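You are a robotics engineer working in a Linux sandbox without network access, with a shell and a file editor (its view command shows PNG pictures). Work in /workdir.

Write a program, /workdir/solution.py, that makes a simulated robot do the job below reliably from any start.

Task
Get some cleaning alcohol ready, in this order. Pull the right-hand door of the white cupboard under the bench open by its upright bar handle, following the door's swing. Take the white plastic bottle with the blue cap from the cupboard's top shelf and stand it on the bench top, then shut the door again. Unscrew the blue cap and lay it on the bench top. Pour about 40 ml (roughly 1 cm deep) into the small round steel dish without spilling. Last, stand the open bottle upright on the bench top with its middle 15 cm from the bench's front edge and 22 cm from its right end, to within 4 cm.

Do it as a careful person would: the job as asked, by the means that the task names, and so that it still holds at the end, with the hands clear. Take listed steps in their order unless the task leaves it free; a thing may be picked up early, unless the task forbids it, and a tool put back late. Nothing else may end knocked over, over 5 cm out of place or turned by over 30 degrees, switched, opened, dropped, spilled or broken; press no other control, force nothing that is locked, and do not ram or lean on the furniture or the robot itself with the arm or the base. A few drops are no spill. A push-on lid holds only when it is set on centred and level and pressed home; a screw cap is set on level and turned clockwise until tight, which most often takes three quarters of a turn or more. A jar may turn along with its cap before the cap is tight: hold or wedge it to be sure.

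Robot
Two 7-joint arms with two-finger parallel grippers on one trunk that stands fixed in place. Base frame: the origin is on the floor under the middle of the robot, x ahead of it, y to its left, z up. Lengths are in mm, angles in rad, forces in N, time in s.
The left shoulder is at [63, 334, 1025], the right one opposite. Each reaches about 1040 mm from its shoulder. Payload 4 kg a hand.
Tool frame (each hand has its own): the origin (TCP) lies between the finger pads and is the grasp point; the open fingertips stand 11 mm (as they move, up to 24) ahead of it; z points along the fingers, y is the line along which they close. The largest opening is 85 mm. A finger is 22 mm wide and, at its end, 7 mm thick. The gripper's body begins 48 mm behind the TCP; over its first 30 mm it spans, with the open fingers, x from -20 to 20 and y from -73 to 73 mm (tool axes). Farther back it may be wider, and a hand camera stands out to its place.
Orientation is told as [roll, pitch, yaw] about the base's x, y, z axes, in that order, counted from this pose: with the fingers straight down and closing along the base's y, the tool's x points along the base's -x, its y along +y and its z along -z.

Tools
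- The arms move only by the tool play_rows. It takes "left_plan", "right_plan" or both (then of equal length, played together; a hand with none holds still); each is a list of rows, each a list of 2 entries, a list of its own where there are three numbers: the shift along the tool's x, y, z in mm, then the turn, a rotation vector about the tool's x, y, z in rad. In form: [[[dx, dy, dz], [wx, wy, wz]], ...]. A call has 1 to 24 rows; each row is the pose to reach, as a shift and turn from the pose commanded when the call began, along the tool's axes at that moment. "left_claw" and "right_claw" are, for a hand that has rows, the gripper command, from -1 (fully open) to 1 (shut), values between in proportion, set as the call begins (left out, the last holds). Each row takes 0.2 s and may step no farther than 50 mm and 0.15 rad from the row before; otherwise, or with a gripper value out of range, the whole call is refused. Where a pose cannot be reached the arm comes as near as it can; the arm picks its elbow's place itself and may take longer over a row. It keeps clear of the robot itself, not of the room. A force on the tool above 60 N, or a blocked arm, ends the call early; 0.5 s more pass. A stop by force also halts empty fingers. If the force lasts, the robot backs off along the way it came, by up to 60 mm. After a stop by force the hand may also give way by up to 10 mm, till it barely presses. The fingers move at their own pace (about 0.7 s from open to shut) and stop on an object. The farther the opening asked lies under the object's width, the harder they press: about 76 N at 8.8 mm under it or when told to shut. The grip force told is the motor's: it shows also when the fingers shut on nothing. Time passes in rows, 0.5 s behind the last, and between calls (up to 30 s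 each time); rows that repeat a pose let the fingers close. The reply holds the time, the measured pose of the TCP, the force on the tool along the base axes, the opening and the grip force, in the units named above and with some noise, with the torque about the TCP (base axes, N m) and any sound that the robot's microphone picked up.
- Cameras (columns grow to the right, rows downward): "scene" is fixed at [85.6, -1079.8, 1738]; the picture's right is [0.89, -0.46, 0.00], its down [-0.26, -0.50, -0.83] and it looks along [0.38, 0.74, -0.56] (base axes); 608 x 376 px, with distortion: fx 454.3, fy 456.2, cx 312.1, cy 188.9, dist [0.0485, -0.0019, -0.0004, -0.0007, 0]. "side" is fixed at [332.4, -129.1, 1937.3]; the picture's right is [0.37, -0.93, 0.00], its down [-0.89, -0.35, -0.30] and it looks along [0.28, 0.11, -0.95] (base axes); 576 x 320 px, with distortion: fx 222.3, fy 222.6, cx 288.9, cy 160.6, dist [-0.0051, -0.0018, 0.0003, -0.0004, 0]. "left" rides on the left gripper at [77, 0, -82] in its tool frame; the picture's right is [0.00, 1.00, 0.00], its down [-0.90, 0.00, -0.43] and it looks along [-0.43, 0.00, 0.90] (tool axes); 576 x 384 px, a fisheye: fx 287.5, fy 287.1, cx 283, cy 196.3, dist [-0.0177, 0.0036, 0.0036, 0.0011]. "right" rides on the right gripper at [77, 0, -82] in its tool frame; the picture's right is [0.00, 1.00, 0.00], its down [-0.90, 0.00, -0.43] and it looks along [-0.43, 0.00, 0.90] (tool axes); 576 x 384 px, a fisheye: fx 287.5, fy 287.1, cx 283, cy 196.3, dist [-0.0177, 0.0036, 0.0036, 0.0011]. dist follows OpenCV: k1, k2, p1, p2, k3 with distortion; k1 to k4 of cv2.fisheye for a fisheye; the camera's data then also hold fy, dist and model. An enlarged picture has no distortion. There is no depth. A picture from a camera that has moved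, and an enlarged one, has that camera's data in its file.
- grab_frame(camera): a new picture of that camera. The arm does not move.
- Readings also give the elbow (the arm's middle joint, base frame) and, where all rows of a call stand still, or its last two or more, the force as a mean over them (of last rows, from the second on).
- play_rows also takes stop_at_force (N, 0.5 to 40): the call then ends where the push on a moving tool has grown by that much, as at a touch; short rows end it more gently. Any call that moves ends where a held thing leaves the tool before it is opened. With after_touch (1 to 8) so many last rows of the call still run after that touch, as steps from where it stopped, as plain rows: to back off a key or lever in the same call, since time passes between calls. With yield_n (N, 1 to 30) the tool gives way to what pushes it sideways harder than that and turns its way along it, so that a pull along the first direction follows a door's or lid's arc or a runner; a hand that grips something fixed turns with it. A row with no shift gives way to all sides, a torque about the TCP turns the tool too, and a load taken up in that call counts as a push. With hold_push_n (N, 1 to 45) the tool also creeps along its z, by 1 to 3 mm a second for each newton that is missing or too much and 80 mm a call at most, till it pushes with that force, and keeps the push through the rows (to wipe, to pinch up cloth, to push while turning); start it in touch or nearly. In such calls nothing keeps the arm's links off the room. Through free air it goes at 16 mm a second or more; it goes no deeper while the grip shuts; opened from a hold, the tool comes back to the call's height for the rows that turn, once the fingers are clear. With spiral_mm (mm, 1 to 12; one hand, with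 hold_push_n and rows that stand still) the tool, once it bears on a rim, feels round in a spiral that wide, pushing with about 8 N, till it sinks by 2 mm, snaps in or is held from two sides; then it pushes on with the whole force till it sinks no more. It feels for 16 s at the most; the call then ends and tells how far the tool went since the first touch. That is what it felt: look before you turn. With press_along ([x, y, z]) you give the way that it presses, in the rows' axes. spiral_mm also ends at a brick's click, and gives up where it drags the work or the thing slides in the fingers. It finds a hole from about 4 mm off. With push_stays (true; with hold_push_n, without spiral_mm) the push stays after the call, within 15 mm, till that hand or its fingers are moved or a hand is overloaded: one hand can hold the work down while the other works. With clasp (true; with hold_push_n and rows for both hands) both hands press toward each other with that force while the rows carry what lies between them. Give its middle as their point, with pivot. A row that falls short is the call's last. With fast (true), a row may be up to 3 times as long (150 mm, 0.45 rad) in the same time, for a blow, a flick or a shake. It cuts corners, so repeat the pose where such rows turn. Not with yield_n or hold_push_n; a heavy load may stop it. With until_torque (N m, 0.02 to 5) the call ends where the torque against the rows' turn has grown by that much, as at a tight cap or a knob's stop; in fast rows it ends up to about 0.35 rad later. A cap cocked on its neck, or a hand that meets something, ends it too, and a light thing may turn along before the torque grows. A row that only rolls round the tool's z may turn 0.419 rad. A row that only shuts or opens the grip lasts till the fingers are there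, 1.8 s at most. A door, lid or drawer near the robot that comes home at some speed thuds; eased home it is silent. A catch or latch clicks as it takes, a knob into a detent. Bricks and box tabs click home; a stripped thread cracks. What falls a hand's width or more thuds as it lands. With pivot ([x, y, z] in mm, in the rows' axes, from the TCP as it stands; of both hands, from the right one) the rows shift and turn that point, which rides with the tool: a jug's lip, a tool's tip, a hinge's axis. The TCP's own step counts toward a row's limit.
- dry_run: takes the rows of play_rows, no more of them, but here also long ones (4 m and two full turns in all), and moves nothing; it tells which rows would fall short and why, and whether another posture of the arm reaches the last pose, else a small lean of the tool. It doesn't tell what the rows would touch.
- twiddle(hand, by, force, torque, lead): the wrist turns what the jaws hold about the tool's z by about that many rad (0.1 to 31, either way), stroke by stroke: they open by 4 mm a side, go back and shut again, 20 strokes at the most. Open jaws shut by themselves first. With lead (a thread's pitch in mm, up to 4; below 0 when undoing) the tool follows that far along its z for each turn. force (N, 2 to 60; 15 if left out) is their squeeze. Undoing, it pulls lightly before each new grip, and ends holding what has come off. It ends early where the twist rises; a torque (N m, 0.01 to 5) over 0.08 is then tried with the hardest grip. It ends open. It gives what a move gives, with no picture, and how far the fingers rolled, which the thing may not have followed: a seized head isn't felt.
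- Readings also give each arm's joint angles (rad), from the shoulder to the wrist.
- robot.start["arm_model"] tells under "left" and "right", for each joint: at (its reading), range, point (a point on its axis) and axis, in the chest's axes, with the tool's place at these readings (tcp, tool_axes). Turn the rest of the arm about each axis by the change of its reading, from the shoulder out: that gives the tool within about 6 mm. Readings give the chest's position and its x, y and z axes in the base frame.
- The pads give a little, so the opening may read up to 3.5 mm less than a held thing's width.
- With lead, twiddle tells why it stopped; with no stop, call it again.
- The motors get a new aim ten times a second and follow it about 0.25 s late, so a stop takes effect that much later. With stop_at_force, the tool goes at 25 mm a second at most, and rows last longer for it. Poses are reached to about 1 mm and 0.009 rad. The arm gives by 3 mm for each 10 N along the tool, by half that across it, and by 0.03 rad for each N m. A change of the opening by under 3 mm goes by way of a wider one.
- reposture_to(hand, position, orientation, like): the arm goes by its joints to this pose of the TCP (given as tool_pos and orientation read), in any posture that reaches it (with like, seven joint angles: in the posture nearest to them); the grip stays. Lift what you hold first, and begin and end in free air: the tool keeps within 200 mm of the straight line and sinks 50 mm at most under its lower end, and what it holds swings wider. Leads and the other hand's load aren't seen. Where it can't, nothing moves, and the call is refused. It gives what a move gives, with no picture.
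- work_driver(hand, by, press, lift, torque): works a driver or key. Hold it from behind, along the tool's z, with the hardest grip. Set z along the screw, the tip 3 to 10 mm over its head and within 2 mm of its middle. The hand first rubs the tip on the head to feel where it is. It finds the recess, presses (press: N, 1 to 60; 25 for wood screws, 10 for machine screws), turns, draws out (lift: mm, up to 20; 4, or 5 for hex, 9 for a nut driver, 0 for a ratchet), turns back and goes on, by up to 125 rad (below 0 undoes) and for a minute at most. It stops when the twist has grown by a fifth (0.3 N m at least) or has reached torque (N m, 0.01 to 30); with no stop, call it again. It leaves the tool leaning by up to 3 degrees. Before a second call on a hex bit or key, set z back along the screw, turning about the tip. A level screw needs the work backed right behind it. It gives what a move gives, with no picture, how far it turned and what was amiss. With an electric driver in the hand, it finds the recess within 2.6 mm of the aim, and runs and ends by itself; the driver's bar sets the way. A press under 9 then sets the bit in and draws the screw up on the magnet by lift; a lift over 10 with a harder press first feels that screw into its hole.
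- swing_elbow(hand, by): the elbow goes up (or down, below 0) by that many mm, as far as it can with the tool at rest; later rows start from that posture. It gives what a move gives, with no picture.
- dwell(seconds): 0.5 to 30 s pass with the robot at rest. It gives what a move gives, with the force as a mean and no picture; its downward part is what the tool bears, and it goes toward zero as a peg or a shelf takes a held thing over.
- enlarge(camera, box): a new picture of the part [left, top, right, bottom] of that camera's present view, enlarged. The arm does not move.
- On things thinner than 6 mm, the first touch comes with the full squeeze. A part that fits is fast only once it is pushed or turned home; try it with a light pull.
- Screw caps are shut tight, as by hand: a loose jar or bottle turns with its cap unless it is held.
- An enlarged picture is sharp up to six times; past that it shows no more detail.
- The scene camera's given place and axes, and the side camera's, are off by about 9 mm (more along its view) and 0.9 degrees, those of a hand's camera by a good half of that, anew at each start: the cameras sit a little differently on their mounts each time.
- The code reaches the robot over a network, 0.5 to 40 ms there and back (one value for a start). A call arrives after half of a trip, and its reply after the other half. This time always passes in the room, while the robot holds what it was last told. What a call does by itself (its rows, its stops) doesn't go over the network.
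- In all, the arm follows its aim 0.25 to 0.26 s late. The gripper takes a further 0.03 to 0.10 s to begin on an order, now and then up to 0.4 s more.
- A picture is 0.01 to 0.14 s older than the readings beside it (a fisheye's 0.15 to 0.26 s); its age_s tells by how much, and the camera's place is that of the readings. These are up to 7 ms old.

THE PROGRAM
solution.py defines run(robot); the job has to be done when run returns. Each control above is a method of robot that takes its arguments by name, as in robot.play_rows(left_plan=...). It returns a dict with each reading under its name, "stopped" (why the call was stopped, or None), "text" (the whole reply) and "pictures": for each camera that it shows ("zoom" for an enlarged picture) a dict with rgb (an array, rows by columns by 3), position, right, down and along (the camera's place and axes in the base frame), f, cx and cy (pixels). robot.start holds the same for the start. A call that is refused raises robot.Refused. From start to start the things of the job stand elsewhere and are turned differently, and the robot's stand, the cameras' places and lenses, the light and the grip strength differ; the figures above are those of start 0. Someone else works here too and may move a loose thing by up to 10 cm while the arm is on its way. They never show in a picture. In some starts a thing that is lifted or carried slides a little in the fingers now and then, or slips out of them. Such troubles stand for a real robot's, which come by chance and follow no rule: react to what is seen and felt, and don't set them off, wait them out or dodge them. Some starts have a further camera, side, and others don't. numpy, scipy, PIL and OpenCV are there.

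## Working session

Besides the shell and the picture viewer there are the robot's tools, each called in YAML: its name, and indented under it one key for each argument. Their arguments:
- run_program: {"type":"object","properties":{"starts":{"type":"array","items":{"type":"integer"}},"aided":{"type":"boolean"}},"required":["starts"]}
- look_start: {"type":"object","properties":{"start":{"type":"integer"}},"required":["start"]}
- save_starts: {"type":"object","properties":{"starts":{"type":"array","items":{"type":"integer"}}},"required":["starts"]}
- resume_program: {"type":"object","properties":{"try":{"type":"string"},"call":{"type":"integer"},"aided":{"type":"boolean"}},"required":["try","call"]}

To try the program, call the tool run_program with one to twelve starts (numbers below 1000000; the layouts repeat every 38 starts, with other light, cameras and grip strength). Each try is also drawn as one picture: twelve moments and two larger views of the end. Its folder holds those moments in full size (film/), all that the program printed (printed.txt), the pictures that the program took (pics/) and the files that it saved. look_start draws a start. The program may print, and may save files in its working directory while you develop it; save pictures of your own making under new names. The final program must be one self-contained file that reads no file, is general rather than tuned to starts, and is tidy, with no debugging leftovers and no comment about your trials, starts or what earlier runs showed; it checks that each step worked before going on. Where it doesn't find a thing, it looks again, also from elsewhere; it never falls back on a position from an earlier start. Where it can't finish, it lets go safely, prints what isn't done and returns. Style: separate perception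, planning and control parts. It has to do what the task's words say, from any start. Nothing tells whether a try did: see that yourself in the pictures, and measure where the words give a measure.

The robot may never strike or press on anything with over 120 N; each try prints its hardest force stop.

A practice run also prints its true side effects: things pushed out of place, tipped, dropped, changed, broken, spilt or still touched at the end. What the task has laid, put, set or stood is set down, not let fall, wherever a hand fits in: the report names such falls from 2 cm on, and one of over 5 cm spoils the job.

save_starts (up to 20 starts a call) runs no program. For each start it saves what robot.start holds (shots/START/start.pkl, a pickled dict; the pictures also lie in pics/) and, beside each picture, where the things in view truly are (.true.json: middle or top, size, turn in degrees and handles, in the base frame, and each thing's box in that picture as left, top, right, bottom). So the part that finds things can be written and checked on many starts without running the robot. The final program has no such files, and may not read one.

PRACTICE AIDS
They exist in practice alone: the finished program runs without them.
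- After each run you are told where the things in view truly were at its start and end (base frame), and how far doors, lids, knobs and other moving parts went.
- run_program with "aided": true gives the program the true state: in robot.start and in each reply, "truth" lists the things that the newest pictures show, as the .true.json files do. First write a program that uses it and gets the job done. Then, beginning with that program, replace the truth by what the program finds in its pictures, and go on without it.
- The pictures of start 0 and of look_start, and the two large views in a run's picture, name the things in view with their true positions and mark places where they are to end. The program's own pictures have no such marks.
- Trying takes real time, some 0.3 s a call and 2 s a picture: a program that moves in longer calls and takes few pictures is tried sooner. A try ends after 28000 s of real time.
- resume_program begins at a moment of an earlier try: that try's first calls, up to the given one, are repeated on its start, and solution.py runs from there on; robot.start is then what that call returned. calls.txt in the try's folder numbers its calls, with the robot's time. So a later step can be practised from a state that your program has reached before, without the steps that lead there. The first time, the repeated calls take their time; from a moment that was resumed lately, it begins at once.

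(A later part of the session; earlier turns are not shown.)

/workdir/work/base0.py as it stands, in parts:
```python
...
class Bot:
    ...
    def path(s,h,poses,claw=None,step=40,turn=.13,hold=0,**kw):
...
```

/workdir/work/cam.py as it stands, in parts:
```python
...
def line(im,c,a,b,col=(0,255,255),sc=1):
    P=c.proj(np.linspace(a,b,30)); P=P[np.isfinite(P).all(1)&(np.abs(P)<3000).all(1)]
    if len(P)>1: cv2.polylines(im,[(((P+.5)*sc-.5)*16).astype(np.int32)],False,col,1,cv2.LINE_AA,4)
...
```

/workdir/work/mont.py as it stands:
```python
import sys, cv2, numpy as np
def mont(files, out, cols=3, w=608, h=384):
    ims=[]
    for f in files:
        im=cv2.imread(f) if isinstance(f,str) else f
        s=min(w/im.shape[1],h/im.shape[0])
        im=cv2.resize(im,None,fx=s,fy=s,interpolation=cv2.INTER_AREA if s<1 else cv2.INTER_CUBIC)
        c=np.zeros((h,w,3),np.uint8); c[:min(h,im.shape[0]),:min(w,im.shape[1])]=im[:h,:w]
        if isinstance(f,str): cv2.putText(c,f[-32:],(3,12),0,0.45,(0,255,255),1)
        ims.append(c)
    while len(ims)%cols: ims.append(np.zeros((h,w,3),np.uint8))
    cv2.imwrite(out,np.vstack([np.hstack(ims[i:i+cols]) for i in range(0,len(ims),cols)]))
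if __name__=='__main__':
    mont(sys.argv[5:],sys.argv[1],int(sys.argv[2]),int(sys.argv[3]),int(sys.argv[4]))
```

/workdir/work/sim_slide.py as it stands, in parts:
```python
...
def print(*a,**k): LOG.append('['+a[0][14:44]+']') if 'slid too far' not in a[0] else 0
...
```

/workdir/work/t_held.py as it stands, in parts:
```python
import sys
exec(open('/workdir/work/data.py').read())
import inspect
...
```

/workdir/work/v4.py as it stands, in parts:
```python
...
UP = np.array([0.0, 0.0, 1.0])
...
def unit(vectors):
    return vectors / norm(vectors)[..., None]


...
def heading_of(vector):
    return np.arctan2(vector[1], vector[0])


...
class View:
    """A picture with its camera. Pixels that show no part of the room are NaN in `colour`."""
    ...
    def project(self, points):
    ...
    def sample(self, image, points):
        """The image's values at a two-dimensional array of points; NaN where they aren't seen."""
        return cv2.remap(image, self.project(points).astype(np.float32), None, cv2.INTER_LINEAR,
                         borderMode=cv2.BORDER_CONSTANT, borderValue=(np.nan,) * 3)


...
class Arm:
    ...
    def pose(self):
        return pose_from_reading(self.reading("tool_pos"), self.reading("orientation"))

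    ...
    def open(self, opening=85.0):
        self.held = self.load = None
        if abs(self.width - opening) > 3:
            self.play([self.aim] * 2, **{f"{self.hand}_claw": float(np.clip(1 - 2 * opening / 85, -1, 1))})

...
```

run_program:
  starts: [149,150,152,153,154,155,156,157,158,159,160,161]

```text
start 149: the program ran to its end; ended at 1125 s after 390 calls; force stops 0; side effects: none; picture: runs/030_start149/film.png
truly, at the start (base frame, mm): right bench cupboard door middle [719.0, -225.0, 529.0], turned to 0.0 degrees (shut 0.0, open 108.0); repair bench top [920.0, 310.0, 940.0], turned -90.0 degrees; steel dish middle [723.0, -66.0, 956.0], turned -22.0 degrees
truly, at the end (base frame, mm): right bench cupboard door middle [719.0, -225.0, 529.0], turned to 0.0 degrees (shut 0.0, open 108.0); alcohol bottle middle [802.0, -201.0, 1014.0], turned 92.0 degrees; repair bench top [920.0, 310.0, 940.0], turned -90.0 degrees; steel dish middle [723.0, -66.0, 956.0], turned -22.0 degrees
truly, parts that move: right bench cupboard door turns from 0 (shut) to 108 (open) degrees: 0 at the start, 0 to 94.9 on the way, 0 at the end; left bench cupboard door turns from 0 (shut) to 108 (open) degrees: 0 at the start, 0 to 0 on the way, 0 at the end; top bench drawer unit drawer slides from 0 (shut) to 475 (open) mm: 0 at the start, 0 to 0 on the way, 0 at the end
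Done; about 39 ml were poured.

start 150: the program ran to its end; ended at 1206 s after 410 calls; force stops 0; side effects: none; picture: runs/030_start150/film.png
truly, at the start (base frame, mm): right bench cupboard door middle [719.0, -175.0, 529.0], turned to 0.0 degrees (shut 0.0, open 108.0); repair bench top [920.0, 360.0, 940.0], turned -90.0 degrees; steel dish middle [725.0, -32.0, 956.0], turned 115.0 degrees
truly, at the end (base frame, mm): right bench cupboard door middle [718.0, -175.0, 529.0], turned to 0.1 degrees (shut 0.0, open 108.0); alcohol bottle middle [802.0, -149.0, 1014.0], turned 57.0 degrees; repair bench top [920.0, 360.0, 940.0], turned -90.0 degrees; steel dish middle [725.0, -32.0, 956.0], turned 115.0 degrees
truly, parts that move: right bench cupboard door turns from 0 (shut) to 108 (open) degrees: 0 at the start, 0 to 95.3 on the way, 0.1 at the end; left bench cupboard door turns from 0 (shut) to 108 (open) degrees: 0 at the start, 0 to 0 on the way, 0 at the end
Done; about 39 ml were poured.

start 152: the program ran to its end; ended at 1380 s after 499 calls; force stops 0; side effects: none; picture: runs/030_start152/film.png
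truly, at the start (base frame, mm): right bench cupboard door middle [719.0, -225.0, 529.0], turned to 0.0 degrees (shut 0.0, open 108.0); repair bench top [920.0, 310.0, 940.0], turned -90.0 degrees; steel dish middle [748.0, 129.0, 956.0], turned -169.0 degrees
truly, at the end (base frame, mm): right bench cupboard door middle [719.0, -225.0, 529.0], turned to 0.0 degrees (shut 0.0, open 108.0); alcohol bottle middle [803.0, -198.0, 1014.0], turned -99.0 degrees; repair bench top [920.0, 310.0, 940.0], turned -90.0 degrees; steel dish middle [748.0, 129.0, 956.0], turned -169.0 degrees
truly, parts that move: right bench cupboard door turns from 0 (shut) to 108 (open) degrees: 0 at the start, 0 to 94.7 on the way, 0 at the end; left bench cupboard door turns from 0 (shut) to 108 (open) degrees: 0 at the start, 0 to 0 on the way, 0 at the end; top bench drawer unit drawer slides from 0 (shut) to 475 (open) mm: 0 at the start, 0 to 0 on the way, 0 at the end
Trying again: the bottle has slid too far in the fingers.
Done; about 39 ml were poured.

start 153: the program ran to its end; ended at 1185 s after 378 calls; force stops 0; side effects: none; picture: runs/030_start153/film.png
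truly, at the start (base frame, mm): right bench cupboard door middle [769.0, -174.0, 529.0], turned to 0.0 degrees (shut 0.0, open 108.0); repair bench top [970.0, 360.0, 940.0], turned -90.0 degrees; steel dish middle [888.0, -56.0, 956.0], turned -41.0 degrees
truly, at the end (base frame, mm): right bench cupboard door middle [769.0, -174.0, 529.0], turned to 0.0 degrees (shut 0.0, open 108.0); alcohol bottle middle [853.0, -150.0, 1014.0], turned -89.0 degrees; repair bench top [970.0, 360.0, 940.0], turned -90.0 degrees; steel dish middle [888.0, -56.0, 956.0], turned -41.0 degrees
truly, parts that move: right bench cupboard door turns from 0 (shut) to 108 (open) degrees: 0 at the start, 0 to 95 on the way, 0 at the end; left bench cupboard door turns from 0 (shut) to 108 (open) degrees: 0 at the start, 0 to 0 on the way, 0 at the end
Done; about 39 ml were poured.

start 154: the program ran to its end; ended at 1184 s after 414 calls; force stops 0; side effects: none; picture: runs/030_start154/film.png
truly, at the start (base frame, mm): right bench cupboard door middle [569.0, -25.0, 529.0], turned to 0.0 degrees (shut 0.0, open 108.0); repair bench top [770.0, 510.0, 940.0], turned -90.0 degrees; steel dish middle [552.0, 345.0, 956.0], turned 119.0 degrees
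truly, at the end (base frame, mm): right bench cupboard door middle [569.0, -25.0, 529.0], turned to 0.0 degrees (shut 0.0, open 108.0); alcohol bottle middle [652.0, -1.0, 1014.0], turned -159.0 degrees; repair bench top [770.0, 510.0, 940.0], turned -90.0 degrees; steel dish middle [552.0, 345.0, 956.0], turned 119.0 degrees
truly, parts that move: right bench cupboard door turns from 0 (shut) to 108 (open) degrees: 0 at the start, 0 to 94.9 on the way, 0 at the end; left bench cupboard door turns from 0 (shut) to 108 (open) degrees: 0 at the start, 0 to 0 on the way, 0 at the end
Done; about 39 ml were poured.

start 155: the program ran to its end; ended at 1276 s after 430 calls; force stops 0; side effects: none; picture: runs/030_start155/film.png
truly, at the start (base frame, mm): right bench cupboard door middle [669.0, -174.0, 529.0], turned to 0.0 degrees (shut 0.0, open 108.0); repair bench top [870.0, 360.0, 940.0], turned -90.0 degrees; steel dish middle [722.0, 108.0, 956.0], turned -118.0 degrees
truly, at the end (base frame, mm): right bench cupboard door middle [669.0, -174.0, 529.0], turned to 0.0 degrees (shut 0.0, open 108.0); alcohol bottle middle [753.0, -148.0, 1014.0], turned 72.0 degrees; repair bench top [870.0, 360.0, 940.0], turned -90.0 degrees; steel dish middle [722.0, 108.0, 956.0], turned -118.0 degrees
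truly, parts that move: right bench cupboard door turns from 0 (shut) to 108 (open) degrees: 0 at the start, 0 to 95.2 on the way, 0 at the end; left bench cupboard door turns from 0 (shut) to 108 (open) degrees: 0 at the start, 0 to 0 on the way, 0 at the end; hot air switch turns from -18 (shut) to 18 (open) degrees: -18 at the start, -18 to -18 on the way, -18 at the end; top bench drawer unit drawer slides from 0 (shut) to 475 (open) mm: 0 at the start, 0 to 0 on the way, 0 at the end
Done; about 38 ml were poured.

start 156: the program ran to its end; ended at 1259 s after 396 calls; force stops 0; side effects: none; picture: runs/030_start156/film.png
truly, at the start (base frame, mm): right bench cupboard door middle [719.0, -225.0, 529.0], turned to 0.0 degrees (shut 0.0, open 108.0); repair bench top [920.0, 310.0, 940.0], turned -90.0 degrees; steel dish middle [859.0, -105.0, 956.0], turned 30.0 degrees
truly, at the end (base frame, mm): right bench cupboard door middle [719.0, -225.0, 529.0], turned to -0.0 degrees (shut 0.0, open 108.0); alcohol bottle middle [801.0, -198.0, 1014.0], turned -98.0 degrees; repair bench top [920.0, 310.0, 940.0], turned -90.0 degrees; steel dish middle [859.0, -105.0, 956.0], turned 30.0 degrees
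truly, parts that move: right bench cupboard door turns from 0 (shut) to 108 (open) degrees: 0 at the start, 0 to 95.1 on the way, -0 at the end; left bench cupboard door turns from 0 (shut) to 108 (open) degrees: 0 at the start, 0 to 0 on the way, 0 at the end; temperature dial turns from 0 (shut) to 160 (open) degrees: 80 at the start, 80 to 80 on the way, 80 at the end; fan rotor turns from 0 (shut) to 360 (open) degrees: 0 at the start, 0 to 0 on the way, 0 at the end
Done; about 40 ml were poured.

start 157: the program ran to its end; ended at 1255 s after 422 calls; force stops 0; side effects: none; picture: runs/030_start157/film.png
truly, at the start (base frame, mm): right bench cupboard door middle [669.0, -125.0, 529.0], turned to 0.0 degrees (shut 0.0, open 108.0); repair bench top [870.0, 410.0, 940.0], turned -90.0 degrees; steel dish middle [743.0, 133.0, 956.0], turned 2.0 degrees
truly, at the end (base frame, mm): right bench cupboard door middle [669.0, -125.0, 529.0], turned to 0.0 degrees (shut 0.0, open 108.0); alcohol bottle middle [753.0, -100.0, 1014.0], turned 7.0 degrees; repair bench top [870.0, 410.0, 940.0], turned -90.0 degrees; steel dish middle [743.0, 133.0, 956.0], turned 2.0 degrees
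truly, parts that move: right bench cupboard door turns from 0 (shut) to 108 (open) degrees: 0 at the start, 0 to 95.2 on the way, 0 at the end; left bench cupboard door turns from 0 (shut) to 108 (open) degrees: 0 at the start, 0 to 0 on the way, 0 at the end; top bench drawer unit drawer slides from 0 (shut) to 475 (open) mm: 0 at the start, 0 to 0 on the way, 0 at the end
Done; about 38 ml were poured.

start 158: the program ran to its end; ended at 1340 s after 487 calls; force stops 0; side effects: none; picture: runs/030_start158/film.png
truly, at the start (base frame, mm): right bench cupboard door middle [632.0, 385.0, 529.0], turned to 0.0 degrees (shut 0.0, open 108.0); repair bench top [396.0, 905.0, 940.0], turned -45.0 degrees; steel dish middle [542.0, 694.0, 956.0], turned -107.0 degrees
truly, at the end (base frame, mm): right bench cupboard door middle [632.0, 385.0, 529.0], turned to -0.0 degrees (shut 0.0, open 108.0); alcohol bottle middle [671.0, 462.0, 1014.0], turned 46.0 degrees; repair bench top [396.0, 905.0, 940.0], turned -45.0 degrees; steel dish middle [542.0, 694.0, 956.0], turned -107.0 degrees; lid middle [388.0, 701.0, 948.0], turned -52.0 degrees
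truly, parts that move: right bench cupboard door turns from 0 (shut) to 108 (open) degrees: 0 at the start, 0 to 94.9 on the way, -0 at the end; left bench cupboard door turns from 0 (shut) to 108 (open) degrees: 0 at the start, 0 to 0 on the way, 0 at the end; top left parts cabinet drawer slides from 0 (shut) to 125 (open) mm: 0 at the start, 0 to 0 on the way, 0 at the end; temperature dial turns from 0 (shut) to 160 (open) degrees: 80 at the start, 80 to 80 on the way, 80 at the end; iron switch turns from -18 (shut) to 18 (open) degrees: -18 at the start, -18 to -18 on the way, -18 at the end
Done; about 39 ml were poured.

start 159: the program ran to its end; ended at 1141 s after 389 calls; force stops 0; side effects: none; picture: runs/030_start159/film.png
truly, at the start (base frame, mm): right bench cupboard door middle [719.0, -174.0, 529.0], turned to 0.0 degrees (shut 0.0, open 108.0); repair bench top [920.0, 360.0, 940.0], turned -90.0 degrees; steel dish middle [700.0, -50.0, 956.0], turned 59.0 degrees
truly, at the end (base frame, mm): right bench cupboard door middle [719.0, -174.0, 529.0], turned to 0.0 degrees (shut 0.0, open 108.0); alcohol bottle middle [804.0, -149.0, 1014.0], turned -105.0 degrees; repair bench top [920.0, 360.0, 940.0], turned -90.0 degrees; steel dish middle [700.0, -50.0, 956.0], turned 59.0 degrees
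truly, parts that move: right bench cupboard door turns from 0 (shut) to 108 (open) degrees: 0 at the start, 0 to 95 on the way, 0 at the end; left bench cupboard door turns from 0 (shut) to 108 (open) degrees: 0 at the start, 0 to 0 on the way, 0 at the end; top bench drawer unit drawer slides from 0 (shut) to 475 (open) mm: 0 at the start, 0 to 0 on the way, 0 at the end
Done; about 39 ml were poured.

start 160: the program ran to its end; ended at 1201 s after 433 calls; force stops 0; side effects: none; picture: runs/030_start160/film.png
truly, at the start (base frame, mm): right bench cupboard door middle [569.0, -225.0, 529.0], turned to 0.0 degrees (shut 0.0, open 108.0); repair bench top [770.0, 310.0, 940.0], turned -90.0 degrees; steel dish middle [637.0, -102.0, 956.0], turned -56.0 degrees
truly, at the end (base frame, mm): right bench cupboard door middle [569.0, -225.0, 529.0], turned to 0.0 degrees (shut 0.0, open 108.0); alcohol bottle middle [652.0, -199.0, 1014.0], turned 112.0 degrees; repair bench top [770.0, 310.0, 940.0], turned -90.0 degrees; steel dish middle [637.0, -102.0, 956.0], turned -56.0 degrees
truly, parts that move: right bench cupboard door turns from 0 (shut) to 108 (open) degrees: 0 at the start, 0 to 95 on the way, 0 at the end; left bench cupboard door turns from 0 (shut) to 108 (open) degrees: 0 at the start, 0 to 0 on the way, 0 at the end; iron switch turns from -18 (shut) to 18 (open) degrees: -18 at the start, -18 to -18 on the way, -18 at the end; top bench drawer unit drawer slides from 0 (shut) to 475 (open) mm: 0 at the start, 0 to 0 on the way, 0 at the end
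Done; about 41 ml were poured.

start 161: the program ran to its end; ended at 1316 s after 419 calls; force stops 0; side effects: none; picture: runs/030_start161/film.png
truly, at the start (base frame, mm): right bench cupboard door middle [719.0, -224.0, 529.0], turned to 0.0 degrees (shut 0.0, open 108.0); repair bench top [920.0, 310.0, 940.0], turned -90.0 degrees; steel dish middle [866.0, -30.0, 956.0], turned 174.0 degrees
truly, at the end (base frame, mm): right bench cupboard door middle [719.0, -224.0, 529.0], turned to -0.0 degrees (shut 0.0, open 108.0); alcohol bottle middle [801.0, -199.0, 1014.0], turned 52.0 degrees; repair bench top [920.0, 310.0, 940.0], turned -90.0 degrees; steel dish middle [866.0, -30.0, 956.0], turned 174.0 degrees
truly, parts that move: right bench cupboard door turns from 0 (shut) to 108 (open) degrees: 0 at the start, 0 to 95.2 on the way, -0 at the end; left bench cupboard door turns from 0 (shut) to 108 (open) degrees: 0 at the start, 0 to 0 on the way, 0 at the end; hot air switch turns from -18 (shut) to 18 (open) degrees: -18 at the start, -18 to -18 on the way, -18 at the end; top bench drawer unit drawer slides from 0 (shut) to 475 (open) mm: 0 at the start, 0 to 0 on the way, 0 at the end
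Done; about 39 ml were poured.
```

View /workdir/runs/030_start152/film.png

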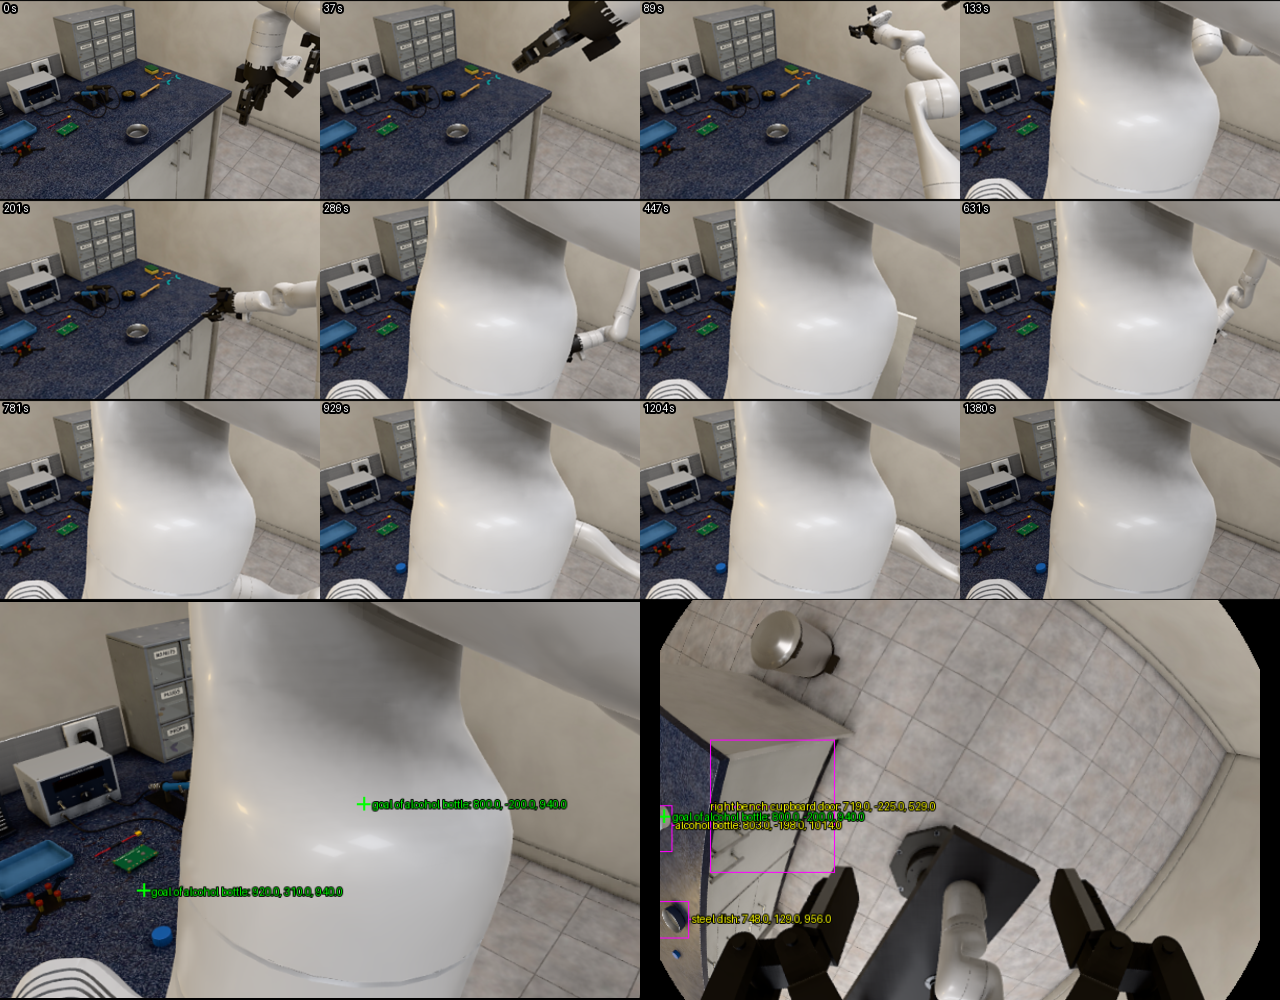

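```bash
cd /workdir; ls runs/030_start152/film; python3 -c "
import cv2,glob
for f in sorted(glob.glob('runs/030_start152/film/*.png'))[-4:]: print(f,cv2.imread(f).shape)"; head -c 600 runs/030_start152/calls.txt; grep -il "thud\|crack" runs/030_*/calls.txt runs/030_*/printed.txt
```

```text
00_0s.png
01_37s.png
02_89s.png
03_133s.png
04_201s.png
05_286s.png
06_447s.png
07_631s.png
08_781s.png
09_929s.png
10_1204s.png
11_1380s.png
runs/030_start152/film/08_781s.png (400, 640, 3)
runs/030_start152/film/09_929s.png (400, 640, 3)
runs/030_start152/film/10_1204s.png (400, 640, 3)
runs/030_start152/film/11_1380s.png (400, 640, 3)
1 5.5 s play_rows
2 7.0 s reposture_to
3 12.3 s play_rows
4 14.3 s reposture_to
5 17.8 s play_rows
6 18.7 s reposture_to
7 24.2 s play_rows
8 25.3 s reposture_to
9 30.7 s play_rows
10 31.8 s reposture_to
11 36.9 s play_rows
12 37.9 s reposture_to
13 39.0 s dwell
14 39.0 s grab_frame
15 40.0 s dwell
16 40.1 s grab_frame
17 45.1 s play_rows
18 46.2 s reposture_to
19 47.2 s dwell
20 47.3 s grab_frame
21 52.7 s play_rows
22 53.5 s play_rows
23 54.5 s dwell
24 54.5 s grab_frame
25 58.0 s play_rows
26 59.7 s reposture_to
27 63.2 s play_rows
28 64.7 s reposture_to
29 70.2 s play_rows
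30 71.4 s repost
```

```bash
cd /workdir; cat > work/ends.py <<'E'
import sys; args=sys.argv[1:]; sys.argv=['x']
exec(open('/workdir/work/data.py').read())
def load(f):
    p=json.load(open(f[:-4]+'.json')); p['rgb']=cv2.imread(f)[:,:,::-1]; return View(p,np.eye(4),np.zeros(3),[])
def aimed(v,P,half,n=200):
    z=unit(P-v.position); x=unit(np.cross(z,UP)); y=np.cross(z,x); t=np.linspace(-half,half,n)
    return np.nan_to_num(v.sample(v.rgb,P+t[None,:,None]*x+t[:,None,None]*y))[:,:,::-1].astype(np.uint8).copy()
ims=[]
for a in args[1:]:
    s,x,y=map(int,a.split(',')); D=np.array([x,y,956.])
    F=sorted(glob.glob(f'/workdir/runs/{args[0]}_start{s}/pics/*.png'),key=lambda f:int(os.path.basename(f).split('_')[0]))
    V=[load(f) for f in F[-48:]]
    tilt=[abs(v.pose[2,0]) for v in V]; k=max(i for i,t in enumerate(tilt) if t>.6)
    k0=k
    while tilt[k0]>.4: k0-=1
    cap=[v for v in V[:k0+1] if v.pose[2,2]<-.3 and F[-48:][V.index(v)][-8:]!=F[-48:][k][-8:]][-1]
    def good(v):
        d=unit(D-v.position); u=v.project(D[None])[0]; return (abs(u[0]-288)>135)*(d@v.pose[:3,2]>.6)*(20<u[1]<330)*-d[2]
    after=max(V[k+1:],key=good)
    row=[cv2.resize(cap.rgb[:,96:480,::-1].astype(np.uint8),(200,200),interpolation=cv2.INTER_AREA),aimed(V[k],D+(0,0,15),70),aimed(after,D,55),cv2.resize(V[-1].rgb[:,96:480,::-1].astype(np.uint8),(200,200),interpolation=cv2.INTER_AREA)]
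    cv2.putText(row[0],str(s),(3,16),0,.6,(0,0,255),2); ims+=row
mont(ims,'/tmp/m.png',8,200,200)
E
python3 work/ends.py 030 149,723,-66 150,725,-32 152,748,129 153,888,-56 154,552,345 155,722,108 156,859,-105 157,743,133 158,542,694 159,700,-50 160,637,-102 161,866,-30
```

```text
(no output)
```

View /tmp/m.png

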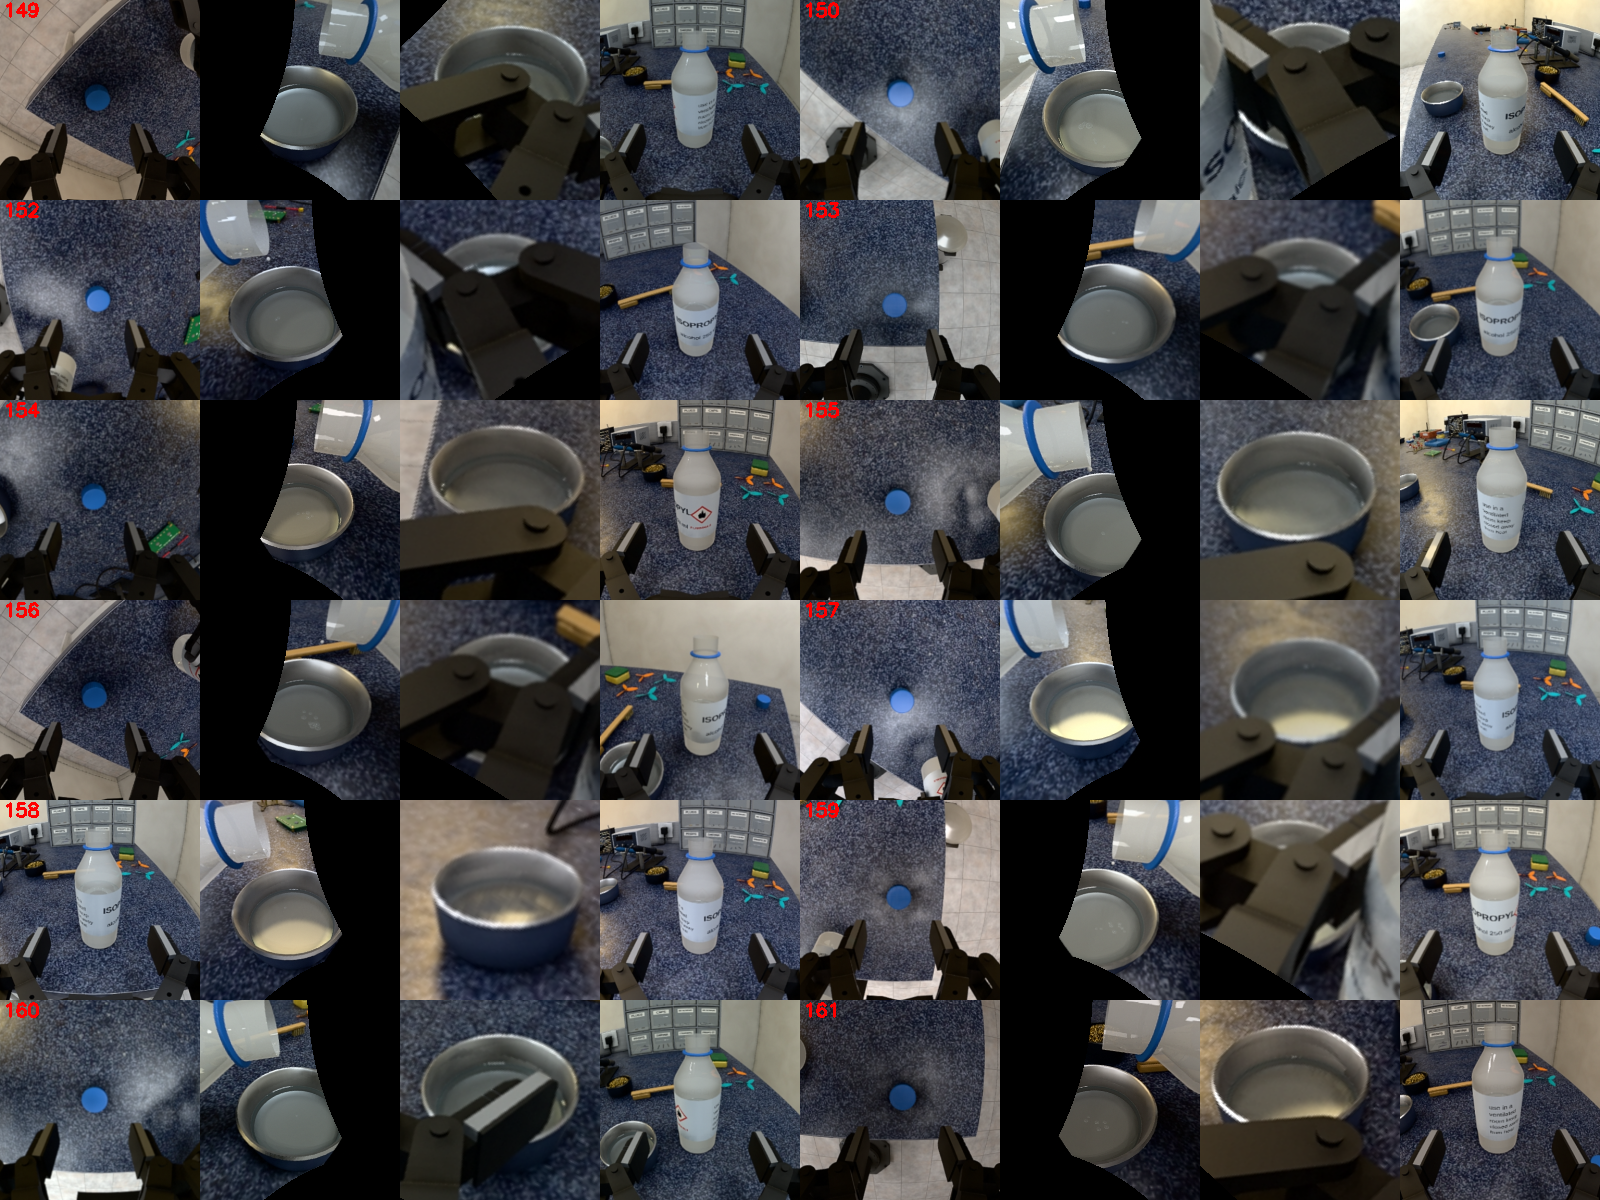

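```bash
cd /workdir; cat > work/depth.py <<'E'
import sys; args=sys.argv[1:]; sys.argv=['x']
exec(open('/workdir/work/data.py').read())
def load(f):
    p=json.load(open(f[:-4]+'.json')); p['rgb']=cv2.imread(f)[:,:,::-1]; return View(p,np.eye(4),np.zeros(3),[])
ims=[]
for a in args[1:]:
    s,x,y=map(int,a.split(',')); D=np.array([x,y,940.])
    F=sorted(glob.glob(f'/workdir/runs/{args[0]}_start{s}/pics/*.png'),key=lambda f:int(os.path.basename(f).split('_')[0]))
    V=[load(f) for f in F[-14:]]; k=max(i for i,v in enumerate(V) if abs(v.pose[2,0])>.6)
    def good(v):
        d=unit(D+16*UP-v.position); u=v.project((D+16*UP)[None])[0]; return (abs(u[0]-288)>135)*(d@v.pose[:3,2]>.6)*(20<u[1]<330)*-d[2]
    v=max(V[k+1:],key=good); far=heading_of(D-v.position)
    h=np.linspace(40,-5,360)[:,None]; b=far+np.linspace(-.8,.8,380)[None]; r=36+3*np.clip(h,0,32)/32   # the far wall, unrolled
    P=D+np.dstack([r*np.cos(b),r*np.sin(b),h+0*b]); im=np.nan_to_num(v.sample(v.rgb,P))[:,:,::-1]; im=np.clip((im-30)*2,0,255).astype(np.uint8).copy()
    for z in range(0,36,4): yy=int((40-z)*8); cv2.line(im,(0,yy),(25,yy),(0,0,255),1); cv2.putText(im,str(z),(28,yy+4),0,.4,(0,0,255),1)
    cv2.putText(im,str(s),(330,16),0,.6,(0,255,255),2); ims.append(im)
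mont(ims,'/tmp/m.png',4,380,360)
E
python3 work/depth.py 030 149,723,-66 154,552,345 155,722,108 161,866,-30; cmp solution.py work/v4.py && echo same; grep -n -i "open(\"\|truth\|trial\|debug\|start [0-9]\|TODO" solution.py | head; python3 - <<'E'
import numpy as np
g=[(920,310,802,-201),(920,360,802,-149),(920,310,803,-198),(970,360,853,-150),(770,510,652,-1),(870,360,753,-148),(920,310,801,-198),(870,410,753,-100),(920,360,804,-149),(770,310,652,-199),(920,310,801,-199)]
print([round(float(np.hypot(x-120-a,y-510-b)),1) for x,y,a,b in g]); c=np.sqrt(.5); print(np.hypot(396+c*(-120+510)-671,905+c*(-120-510)-462))
E
```

```text
same
533:            trials = best + random.normal(0, 0.5 * scale * spacing, (14, *best.shape))
534:            trials[0] = best
535:            scores = scores_of(np.vstack(trials), scale ** 1.5).reshape(-1, chains)
536:            best = trials[scores.argmax(0), np.arange(chains)]
[2.2, 2.2, 3.6, 3.0, 2.2, 3.6, 2.2, 3.0, 4.1, 2.2, 1.4]
2.5946700712150004
```

View /tmp/m.png

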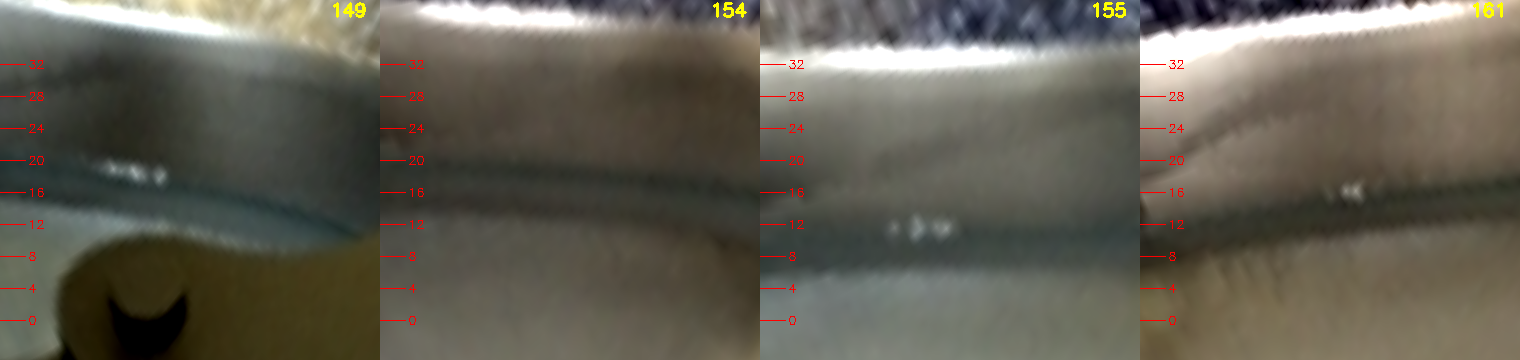

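run_program:
  starts: [162,163,164,166,168,170,173,176,178,179,184,189]

```text
start 162: the program ran to its end; ended at 1259 s after 450 calls; force stops 0; side effects: none; picture: runs/031_start162/film.png
truly, at the start (base frame, mm): right bench cupboard door middle [619.0, -75.0, 529.0], turned to 0.0 degrees (shut 0.0, open 108.0); repair bench top [820.0, 460.0, 940.0], turned -90.0 degrees; steel dish middle [691.0, 166.0, 956.0], turned 119.0 degrees
truly, at the end (base frame, mm): right bench cupboard door middle [619.0, -75.0, 529.0], turned to 0.0 degrees (shut 0.0, open 108.0); alcohol bottle middle [706.0, -50.0, 1014.0], turned 84.0 degrees; repair bench top [820.0, 460.0, 940.0], turned -90.0 degrees; steel dish middle [691.0, 166.0, 956.0], turned 119.0 degrees
truly, parts that move: right bench cupboard door turns from 0 (shut) to 108 (open) degrees: 0 at the start, 0 to 94.8 on the way, 0 at the end; left bench cupboard door turns from 0 (shut) to 108 (open) degrees: 0 at the start, 0 to 0 on the way, 0 at the end; top bench drawer unit drawer slides from 0 (shut) to 475 (open) mm: 0 at the start, 0 to 0 on the way, 0 at the end
Done; about 40 ml were poured.

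start 163: the program ran to its end; ended at 1153 s after 390 calls; force stops 0; side effects: none; picture: runs/031_start163/film.png
truly, at the start (base frame, mm): right bench cupboard door middle [669.0, -125.0, 529.0], turned to 0.0 degrees (shut 0.0, open 108.0); repair bench top [870.0, 410.0, 940.0], turned -90.0 degrees; steel dish middle [830.0, 217.0, 956.0], turned -131.0 degrees
truly, at the end (base frame, mm): right bench cupboard door middle [669.0, -125.0, 529.0], turned to 0.0 degrees (shut 0.0, open 108.0); alcohol bottle middle [751.0, -100.0, 1014.0], turned -94.0 degrees; repair bench top [870.0, 410.0, 940.0], turned -90.0 degrees; steel dish middle [830.0, 217.0, 956.0], turned -131.0 degrees
truly, parts that move: right bench cupboard door turns from 0 (shut) to 108 (open) degrees: 0 at the start, 0 to 94.3 on the way, 0 at the end; left bench cupboard door turns from 0 (shut) to 108 (open) degrees: 0 at the start, 0 to 0 on the way, 0 at the end; hot air switch turns from -18 (shut) to 18 (open) degrees: -18 at the start, -18 to -18 on the way, -18 at the end; temperature dial turns from 0 (shut) to 160 (open) degrees: 80 at the start, 80 to 80 on the way, 80 at the end
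Done; about 38 ml were poured.

start 164: the program ran to its end; ended at 1129 s after 399 calls; force stops 0; side effects: none; picture: runs/031_start164/film.png
truly, at the start (base frame, mm): right bench cupboard door middle [619.0, -175.0, 529.0], turned to 0.0 degrees (shut 0.0, open 108.0); repair bench top [820.0, 360.0, 940.0], turned -90.0 degrees; steel dish middle [704.0, 51.0, 956.0], turned -68.0 degrees
truly, at the end (base frame, mm): right bench cupboard door middle [619.0, -175.0, 529.0], turned to 0.0 degrees (shut 0.0, open 108.0); alcohol bottle middle [701.0, -150.0, 1014.0], turned 52.0 degrees; repair bench top [820.0, 360.0, 940.0], turned -90.0 degrees; steel dish middle [704.0, 51.0, 956.0], turned -68.0 degrees
truly, parts that move: right bench cupboard door turns from 0 (shut) to 108 (open) degrees: 0 at the start, 0 to 94.8 on the way, 0 at the end; left bench cupboard door turns from 0 (shut) to 108 (open) degrees: 0 at the start, 0 to 0 on the way, 0 at the end; top bench drawer unit drawer slides from 0 (shut) to 475 (open) mm: 0 at the start, 0 to 0 on the way, 0 at the end; second bench drawer unit drawer slides from 0 (shut) to 475 (open) mm: 0 at the start, 0 to 0 on the way, 0 at the end
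Done; about 39 ml were poured.

start 166: the program ran to its end; ended at 1312 s after 420 calls; force stops 0; side effects: none; picture: runs/031_start166/film.png
truly, at the start (base frame, mm): right bench cupboard door middle [669.0, -125.0, 529.0], turned to 0.0 degrees (shut 0.0, open 108.0); repair bench top [870.0, 410.0, 940.0], turned -90.0 degrees; steel dish middle [700.0, 119.0, 956.0], turned -35.0 degrees
truly, at the end (base frame, mm): right bench cupboard door middle [669.0, -125.0, 529.0], turned to 0.0 degrees (shut 0.0, open 108.0); alcohol bottle middle [752.0, -102.0, 1014.0], turned -123.0 degrees; repair bench top [870.0, 410.0, 940.0], turned -90.0 degrees; steel dish middle [700.0, 119.0, 956.0], turned -35.0 degrees
truly, parts that move: right bench cupboard door turns from 0 (shut) to 108 (open) degrees: 0 at the start, 0 to 95.4 on the way, 0 at the end; left bench cupboard door turns from 0 (shut) to 108 (open) degrees: 0 at the start, 0 to 0 on the way, 0 at the end
Done; about 41 ml were poured.

start 168: the program ran to its end; ended at 1190 s after 404 calls; force stops 0; side effects: none; picture: runs/031_start168/film.png
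truly, at the start (base frame, mm): right bench cupboard door middle [669.0, -125.0, 529.0], turned to 0.0 degrees (shut 0.0, open 108.0); repair bench top [870.0, 410.0, 940.0], turned -90.0 degrees; steel dish middle [762.0, 132.0, 956.0], turned 164.0 degrees
truly, at the end (base frame, mm): right bench cupboard door middle [669.0, -125.0, 529.0], turned to 0.0 degrees (shut 0.0, open 108.0); alcohol bottle middle [752.0, -101.0, 1014.0], turned 87.0 degrees; repair bench top [870.0, 410.0, 940.0], turned -90.0 degrees; steel dish middle [762.0, 132.0, 956.0], turned 164.0 degrees
truly, parts that move: right bench cupboard door turns from 0 (shut) to 108 (open) degrees: 0 at the start, 0 to 95 on the way, 0 at the end; top bench drawer unit drawer slides from 0 (shut) to 475 (open) mm: 0 at the start, 0 to 0 on the way, 0 at the end; left bench cupboard door turns from 0 (shut) to 108 (open) degrees: 0 at the start, 0 to 0 on the way, 0 at the end; hot air switch turns from -18 (shut) to 18 (open) degrees: -18 at the start, -18 to -18 on the way, -18 at the end; temperature dial turns from 0 (shut) to 160 (open) degrees: 80 at the start, 80 to 80 on the way, 80 at the end
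Done; about 39 ml were poured.

start 170: the program ran to its end; ended at 1286 s after 438 calls; force stops 0; side effects: none; picture: runs/031_start170/film.png
truly, at the start (base frame, mm): right bench cupboard door middle [619.0, -75.0, 529.0], turned to 0.0 degrees (shut 0.0, open 108.0); repair bench top [820.0, 460.0, 940.0], turned -90.0 degrees; steel dish middle [648.0, 335.0, 956.0], turned -154.0 degrees
truly, at the end (base frame, mm): right bench cupboard door middle [619.0, -75.0, 529.0], turned to -0.0 degrees (shut 0.0, open 108.0); alcohol bottle middle [702.0, -51.0, 1014.0], turned -69.0 degrees; repair bench top [820.0, 460.0, 940.0], turned -90.0 degrees; steel dish middle [648.0, 335.0, 956.0], turned -154.0 degrees
truly, parts that move: right bench cupboard door turns from 0 (shut) to 108 (open) degrees: 0 at the start, 0 to 95 on the way, -0 at the end; left bench cupboard door turns from 0 (shut) to 108 (open) degrees: 0 at the start, 0 to 0 on the way, 0 at the end
Done; about 38 ml were poured.

start 173: the program ran to its end; ended at 1202 s after 418 calls; force stops 0; side effects: none; picture: runs/031_start173/film.png
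truly, at the start (base frame, mm): right bench cupboard door middle [669.0, -125.0, 529.0], turned to 0.0 degrees (shut 0.0, open 108.0); repair bench top [870.0, 410.0, 940.0], turned -90.0 degrees; steel dish middle [654.0, 200.0, 956.0], turned 111.0 degrees
truly, at the end (base frame, mm): right bench cupboard door middle [669.0, -125.0, 529.0], turned to 0.0 degrees (shut 0.0, open 108.0); alcohol bottle middle [754.0, -99.0, 1014.0], turned -79.0 degrees; repair bench top [870.0, 410.0, 940.0], turned -90.0 degrees; steel dish middle [654.0, 200.0, 956.0], turned 111.0 degrees
truly, parts that move: right bench cupboard door turns from 0 (shut) to 108 (open) degrees: 0 at the start, 0 to 95.1 on the way, 0 at the end; top bench drawer unit drawer slides from 0 (shut) to 475 (open) mm: 0 at the start, 0 to 0 on the way, 0 at the end; left bench cupboard door turns from 0 (shut) to 108 (open) degrees: 0 at the start, 0 to 0 on the way, 0 at the end
Done; about 39 ml were poured.

start 176: the program ran to its end; ended at 1239 s after 434 calls; force stops 0; side effects: none; picture: runs/031_start176/film.png
truly, at the start (base frame, mm): right bench cupboard door middle [619.0, -74.0, 529.0], turned to 0.0 degrees (shut 0.0, open 108.0); repair bench top [820.0, 460.0, 940.0], turned -90.0 degrees; steel dish middle [590.0, -76.0, 956.0], turned 143.0 degrees
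truly, at the end (base frame, mm): right bench cupboard door middle [619.0, -74.0, 529.0], turned to -0.0 degrees (shut 0.0, open 108.0); alcohol bottle middle [704.0, -52.0, 1014.0], turned 69.0 degrees; repair bench top [820.0, 460.0, 940.0], turned -90.0 degrees; steel dish middle [590.0, -76.0, 956.0], turned 143.0 degrees
truly, parts that move: right bench cupboard door turns from 0 (shut) to 108 (open) degrees: 0 at the start, 0 to 95.1 on the way, -0 at the end; left bench cupboard door turns from 0 (shut) to 108 (open) degrees: 0 at the start, 0 to 0 on the way, 0 at the end; hot air switch turns from -18 (shut) to 18 (open) degrees: -18 at the start, -18 to -18 on the way, -18 at the end; top bench drawer unit drawer slides from 0 (shut) to 475 (open) mm: 0 at the start, 0 to 0 on the way, 0 at the end; second bench drawer unit drawer slides from 0 (shut) to 475 (open) mm: 0 at the start, 0 to 0 on the way, 0 at the end
Done; about 39 ml were poured.

start 178: the program ran to its end; ended at 1241 s after 429 calls; force stops 0; side effects: none; picture: runs/031_start178/film.png
truly, at the start (base frame, mm): right bench cupboard door middle [669.0, -224.0, 529.0], turned to 0.0 degrees (shut 0.0, open 108.0); repair bench top [870.0, 310.0, 940.0], turned -90.0 degrees; steel dish middle [755.0, 211.0, 956.0], turned 99.0 degrees
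truly, at the end (base frame, mm): right bench cupboard door middle [669.0, -224.0, 529.0], turned to 0.1 degrees (shut 0.0, open 108.0); alcohol bottle middle [753.0, -198.0, 1014.0], turned -45.0 degrees; repair bench top [870.0, 310.0, 940.0], turned -90.0 degrees; steel dish middle [755.0, 211.0, 956.0], turned 99.0 degrees
truly, parts that move: right bench cupboard door turns from 0 (shut) to 108 (open) degrees: 0 at the start, 0 to 95.1 on the way, 0.1 at the end; left bench cupboard door turns from 0 (shut) to 108 (open) degrees: 0 at the start, 0 to 0 on the way, 0 at the end; top bench drawer unit drawer slides from 0 (shut) to 475 (open) mm: 0 at the start, 0 to 0 on the way, 0 at the end
Done; about 38 ml were poured.

start 179: the program ran to its end; ended at 1189 s after 416 calls; force stops 0; side effects: none; picture: runs/031_start179/film.png
truly, at the start (base frame, mm): right bench cupboard door middle [569.0, -125.0, 529.0], turned to 0.0 degrees (shut 0.0, open 108.0); repair bench top [770.0, 410.0, 940.0], turned -90.0 degrees; steel dish middle [706.0, 273.0, 956.0], turned 87.0 degrees
truly, at the end (base frame, mm): right bench cupboard door middle [569.0, -125.0, 529.0], turned to -0.0 degrees (shut 0.0, open 108.0); alcohol bottle middle [652.0, -98.0, 1014.0], turned -9.0 degrees; repair bench top [770.0, 410.0, 940.0], turned -90.0 degrees; steel dish middle [706.0, 273.0, 956.0], turned 87.0 degrees
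truly, parts that move: right bench cupboard door turns from 0 (shut) to 108 (open) degrees: 0 at the start, 0 to 94.9 on the way, -0 at the end; left bench cupboard door turns from 0 (shut) to 108 (open) degrees: 0 at the start, 0 to 0 on the way, 0 at the end; hot air switch turns from -18 (shut) to 18 (open) degrees: -18 at the start, -18 to -18 on the way, -18 at the end
Done; about 40 ml were poured.

start 184: the program ran to its end; ended at 1332 s after 451 calls; force stops 0; side effects: none; picture: runs/031_start184/film.png
truly, at the start (base frame, mm): right bench cupboard door middle [569.0, -125.0, 529.0], turned to 0.0 degrees (shut 0.0, open 108.0); repair bench top [770.0, 410.0, 940.0], turned -90.0 degrees; steel dish middle [706.0, 76.0, 956.0], turned -40.0 degrees
truly, at the end (base frame, mm): right bench cupboard door middle [569.0, -125.0, 529.0], turned to 0.0 degrees (shut 0.0, open 108.0); alcohol bottle middle [654.0, -101.0, 1014.0], turned -40.0 degrees; repair bench top [770.0, 410.0, 940.0], turned -90.0 degrees; steel dish middle [706.0, 76.0, 956.0], turned -40.0 degrees
truly, parts that move: right bench cupboard door turns from 0 (shut) to 108 (open) degrees: 0 at the start, 0 to 95.3 on the way, 0 at the end; left bench cupboard door turns from 0 (shut) to 108 (open) degrees: 0 at the start, 0 to 0 on the way, 0 at the end
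Done; about 39 ml were poured.

start 189: the program ran to its end; ended at 1302 s after 406 calls; force stops 0; side effects: none; picture: runs/031_start189/film.png
truly, at the start (base frame, mm): right bench cupboard door middle [596.0, 421.0, 529.0], turned to 0.0 degrees (shut 0.0, open 108.0); repair bench top [360.0, 941.0, 940.0], turned -45.0 degrees; steel dish middle [473.0, 538.0, 956.0], turned -171.0 degrees
truly, at the end (base frame, mm): right bench cupboard door middle [596.0, 421.0, 529.0], turned to 0.0 degrees (shut 0.0, open 108.0); alcohol bottle middle [636.0, 497.0, 1014.0], turned 166.0 degrees; repair bench top [360.0, 941.0, 940.0], turned -45.0 degrees; steel dish middle [473.0, 538.0, 956.0], turned -171.0 degrees; lid middle [407.0, 678.0, 948.0], turned 53.0 degrees
truly, parts that move: right bench cupboard door turns from 0 (shut) to 108 (open) degrees: 0 at the start, 0 to 94.6 on the way, 0 at the end; left bench cupboard door turns from 0 (shut) to 108 (open) degrees: 0 at the start, 0 to 0 on the way, 0 at the end
Done; about 38 ml were poured.
```

```bash
cd /workdir; cmp solution.py work/v4.py && echo same; python3 work/ends.py 031 162,691,166 163,830,217 164,704,51 166,700,119 168,762,132 170,648,335 173,654,200 176,590,-76 178,755,211 179,706,273 184,706,76 189,473,538
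```

```text
same
```

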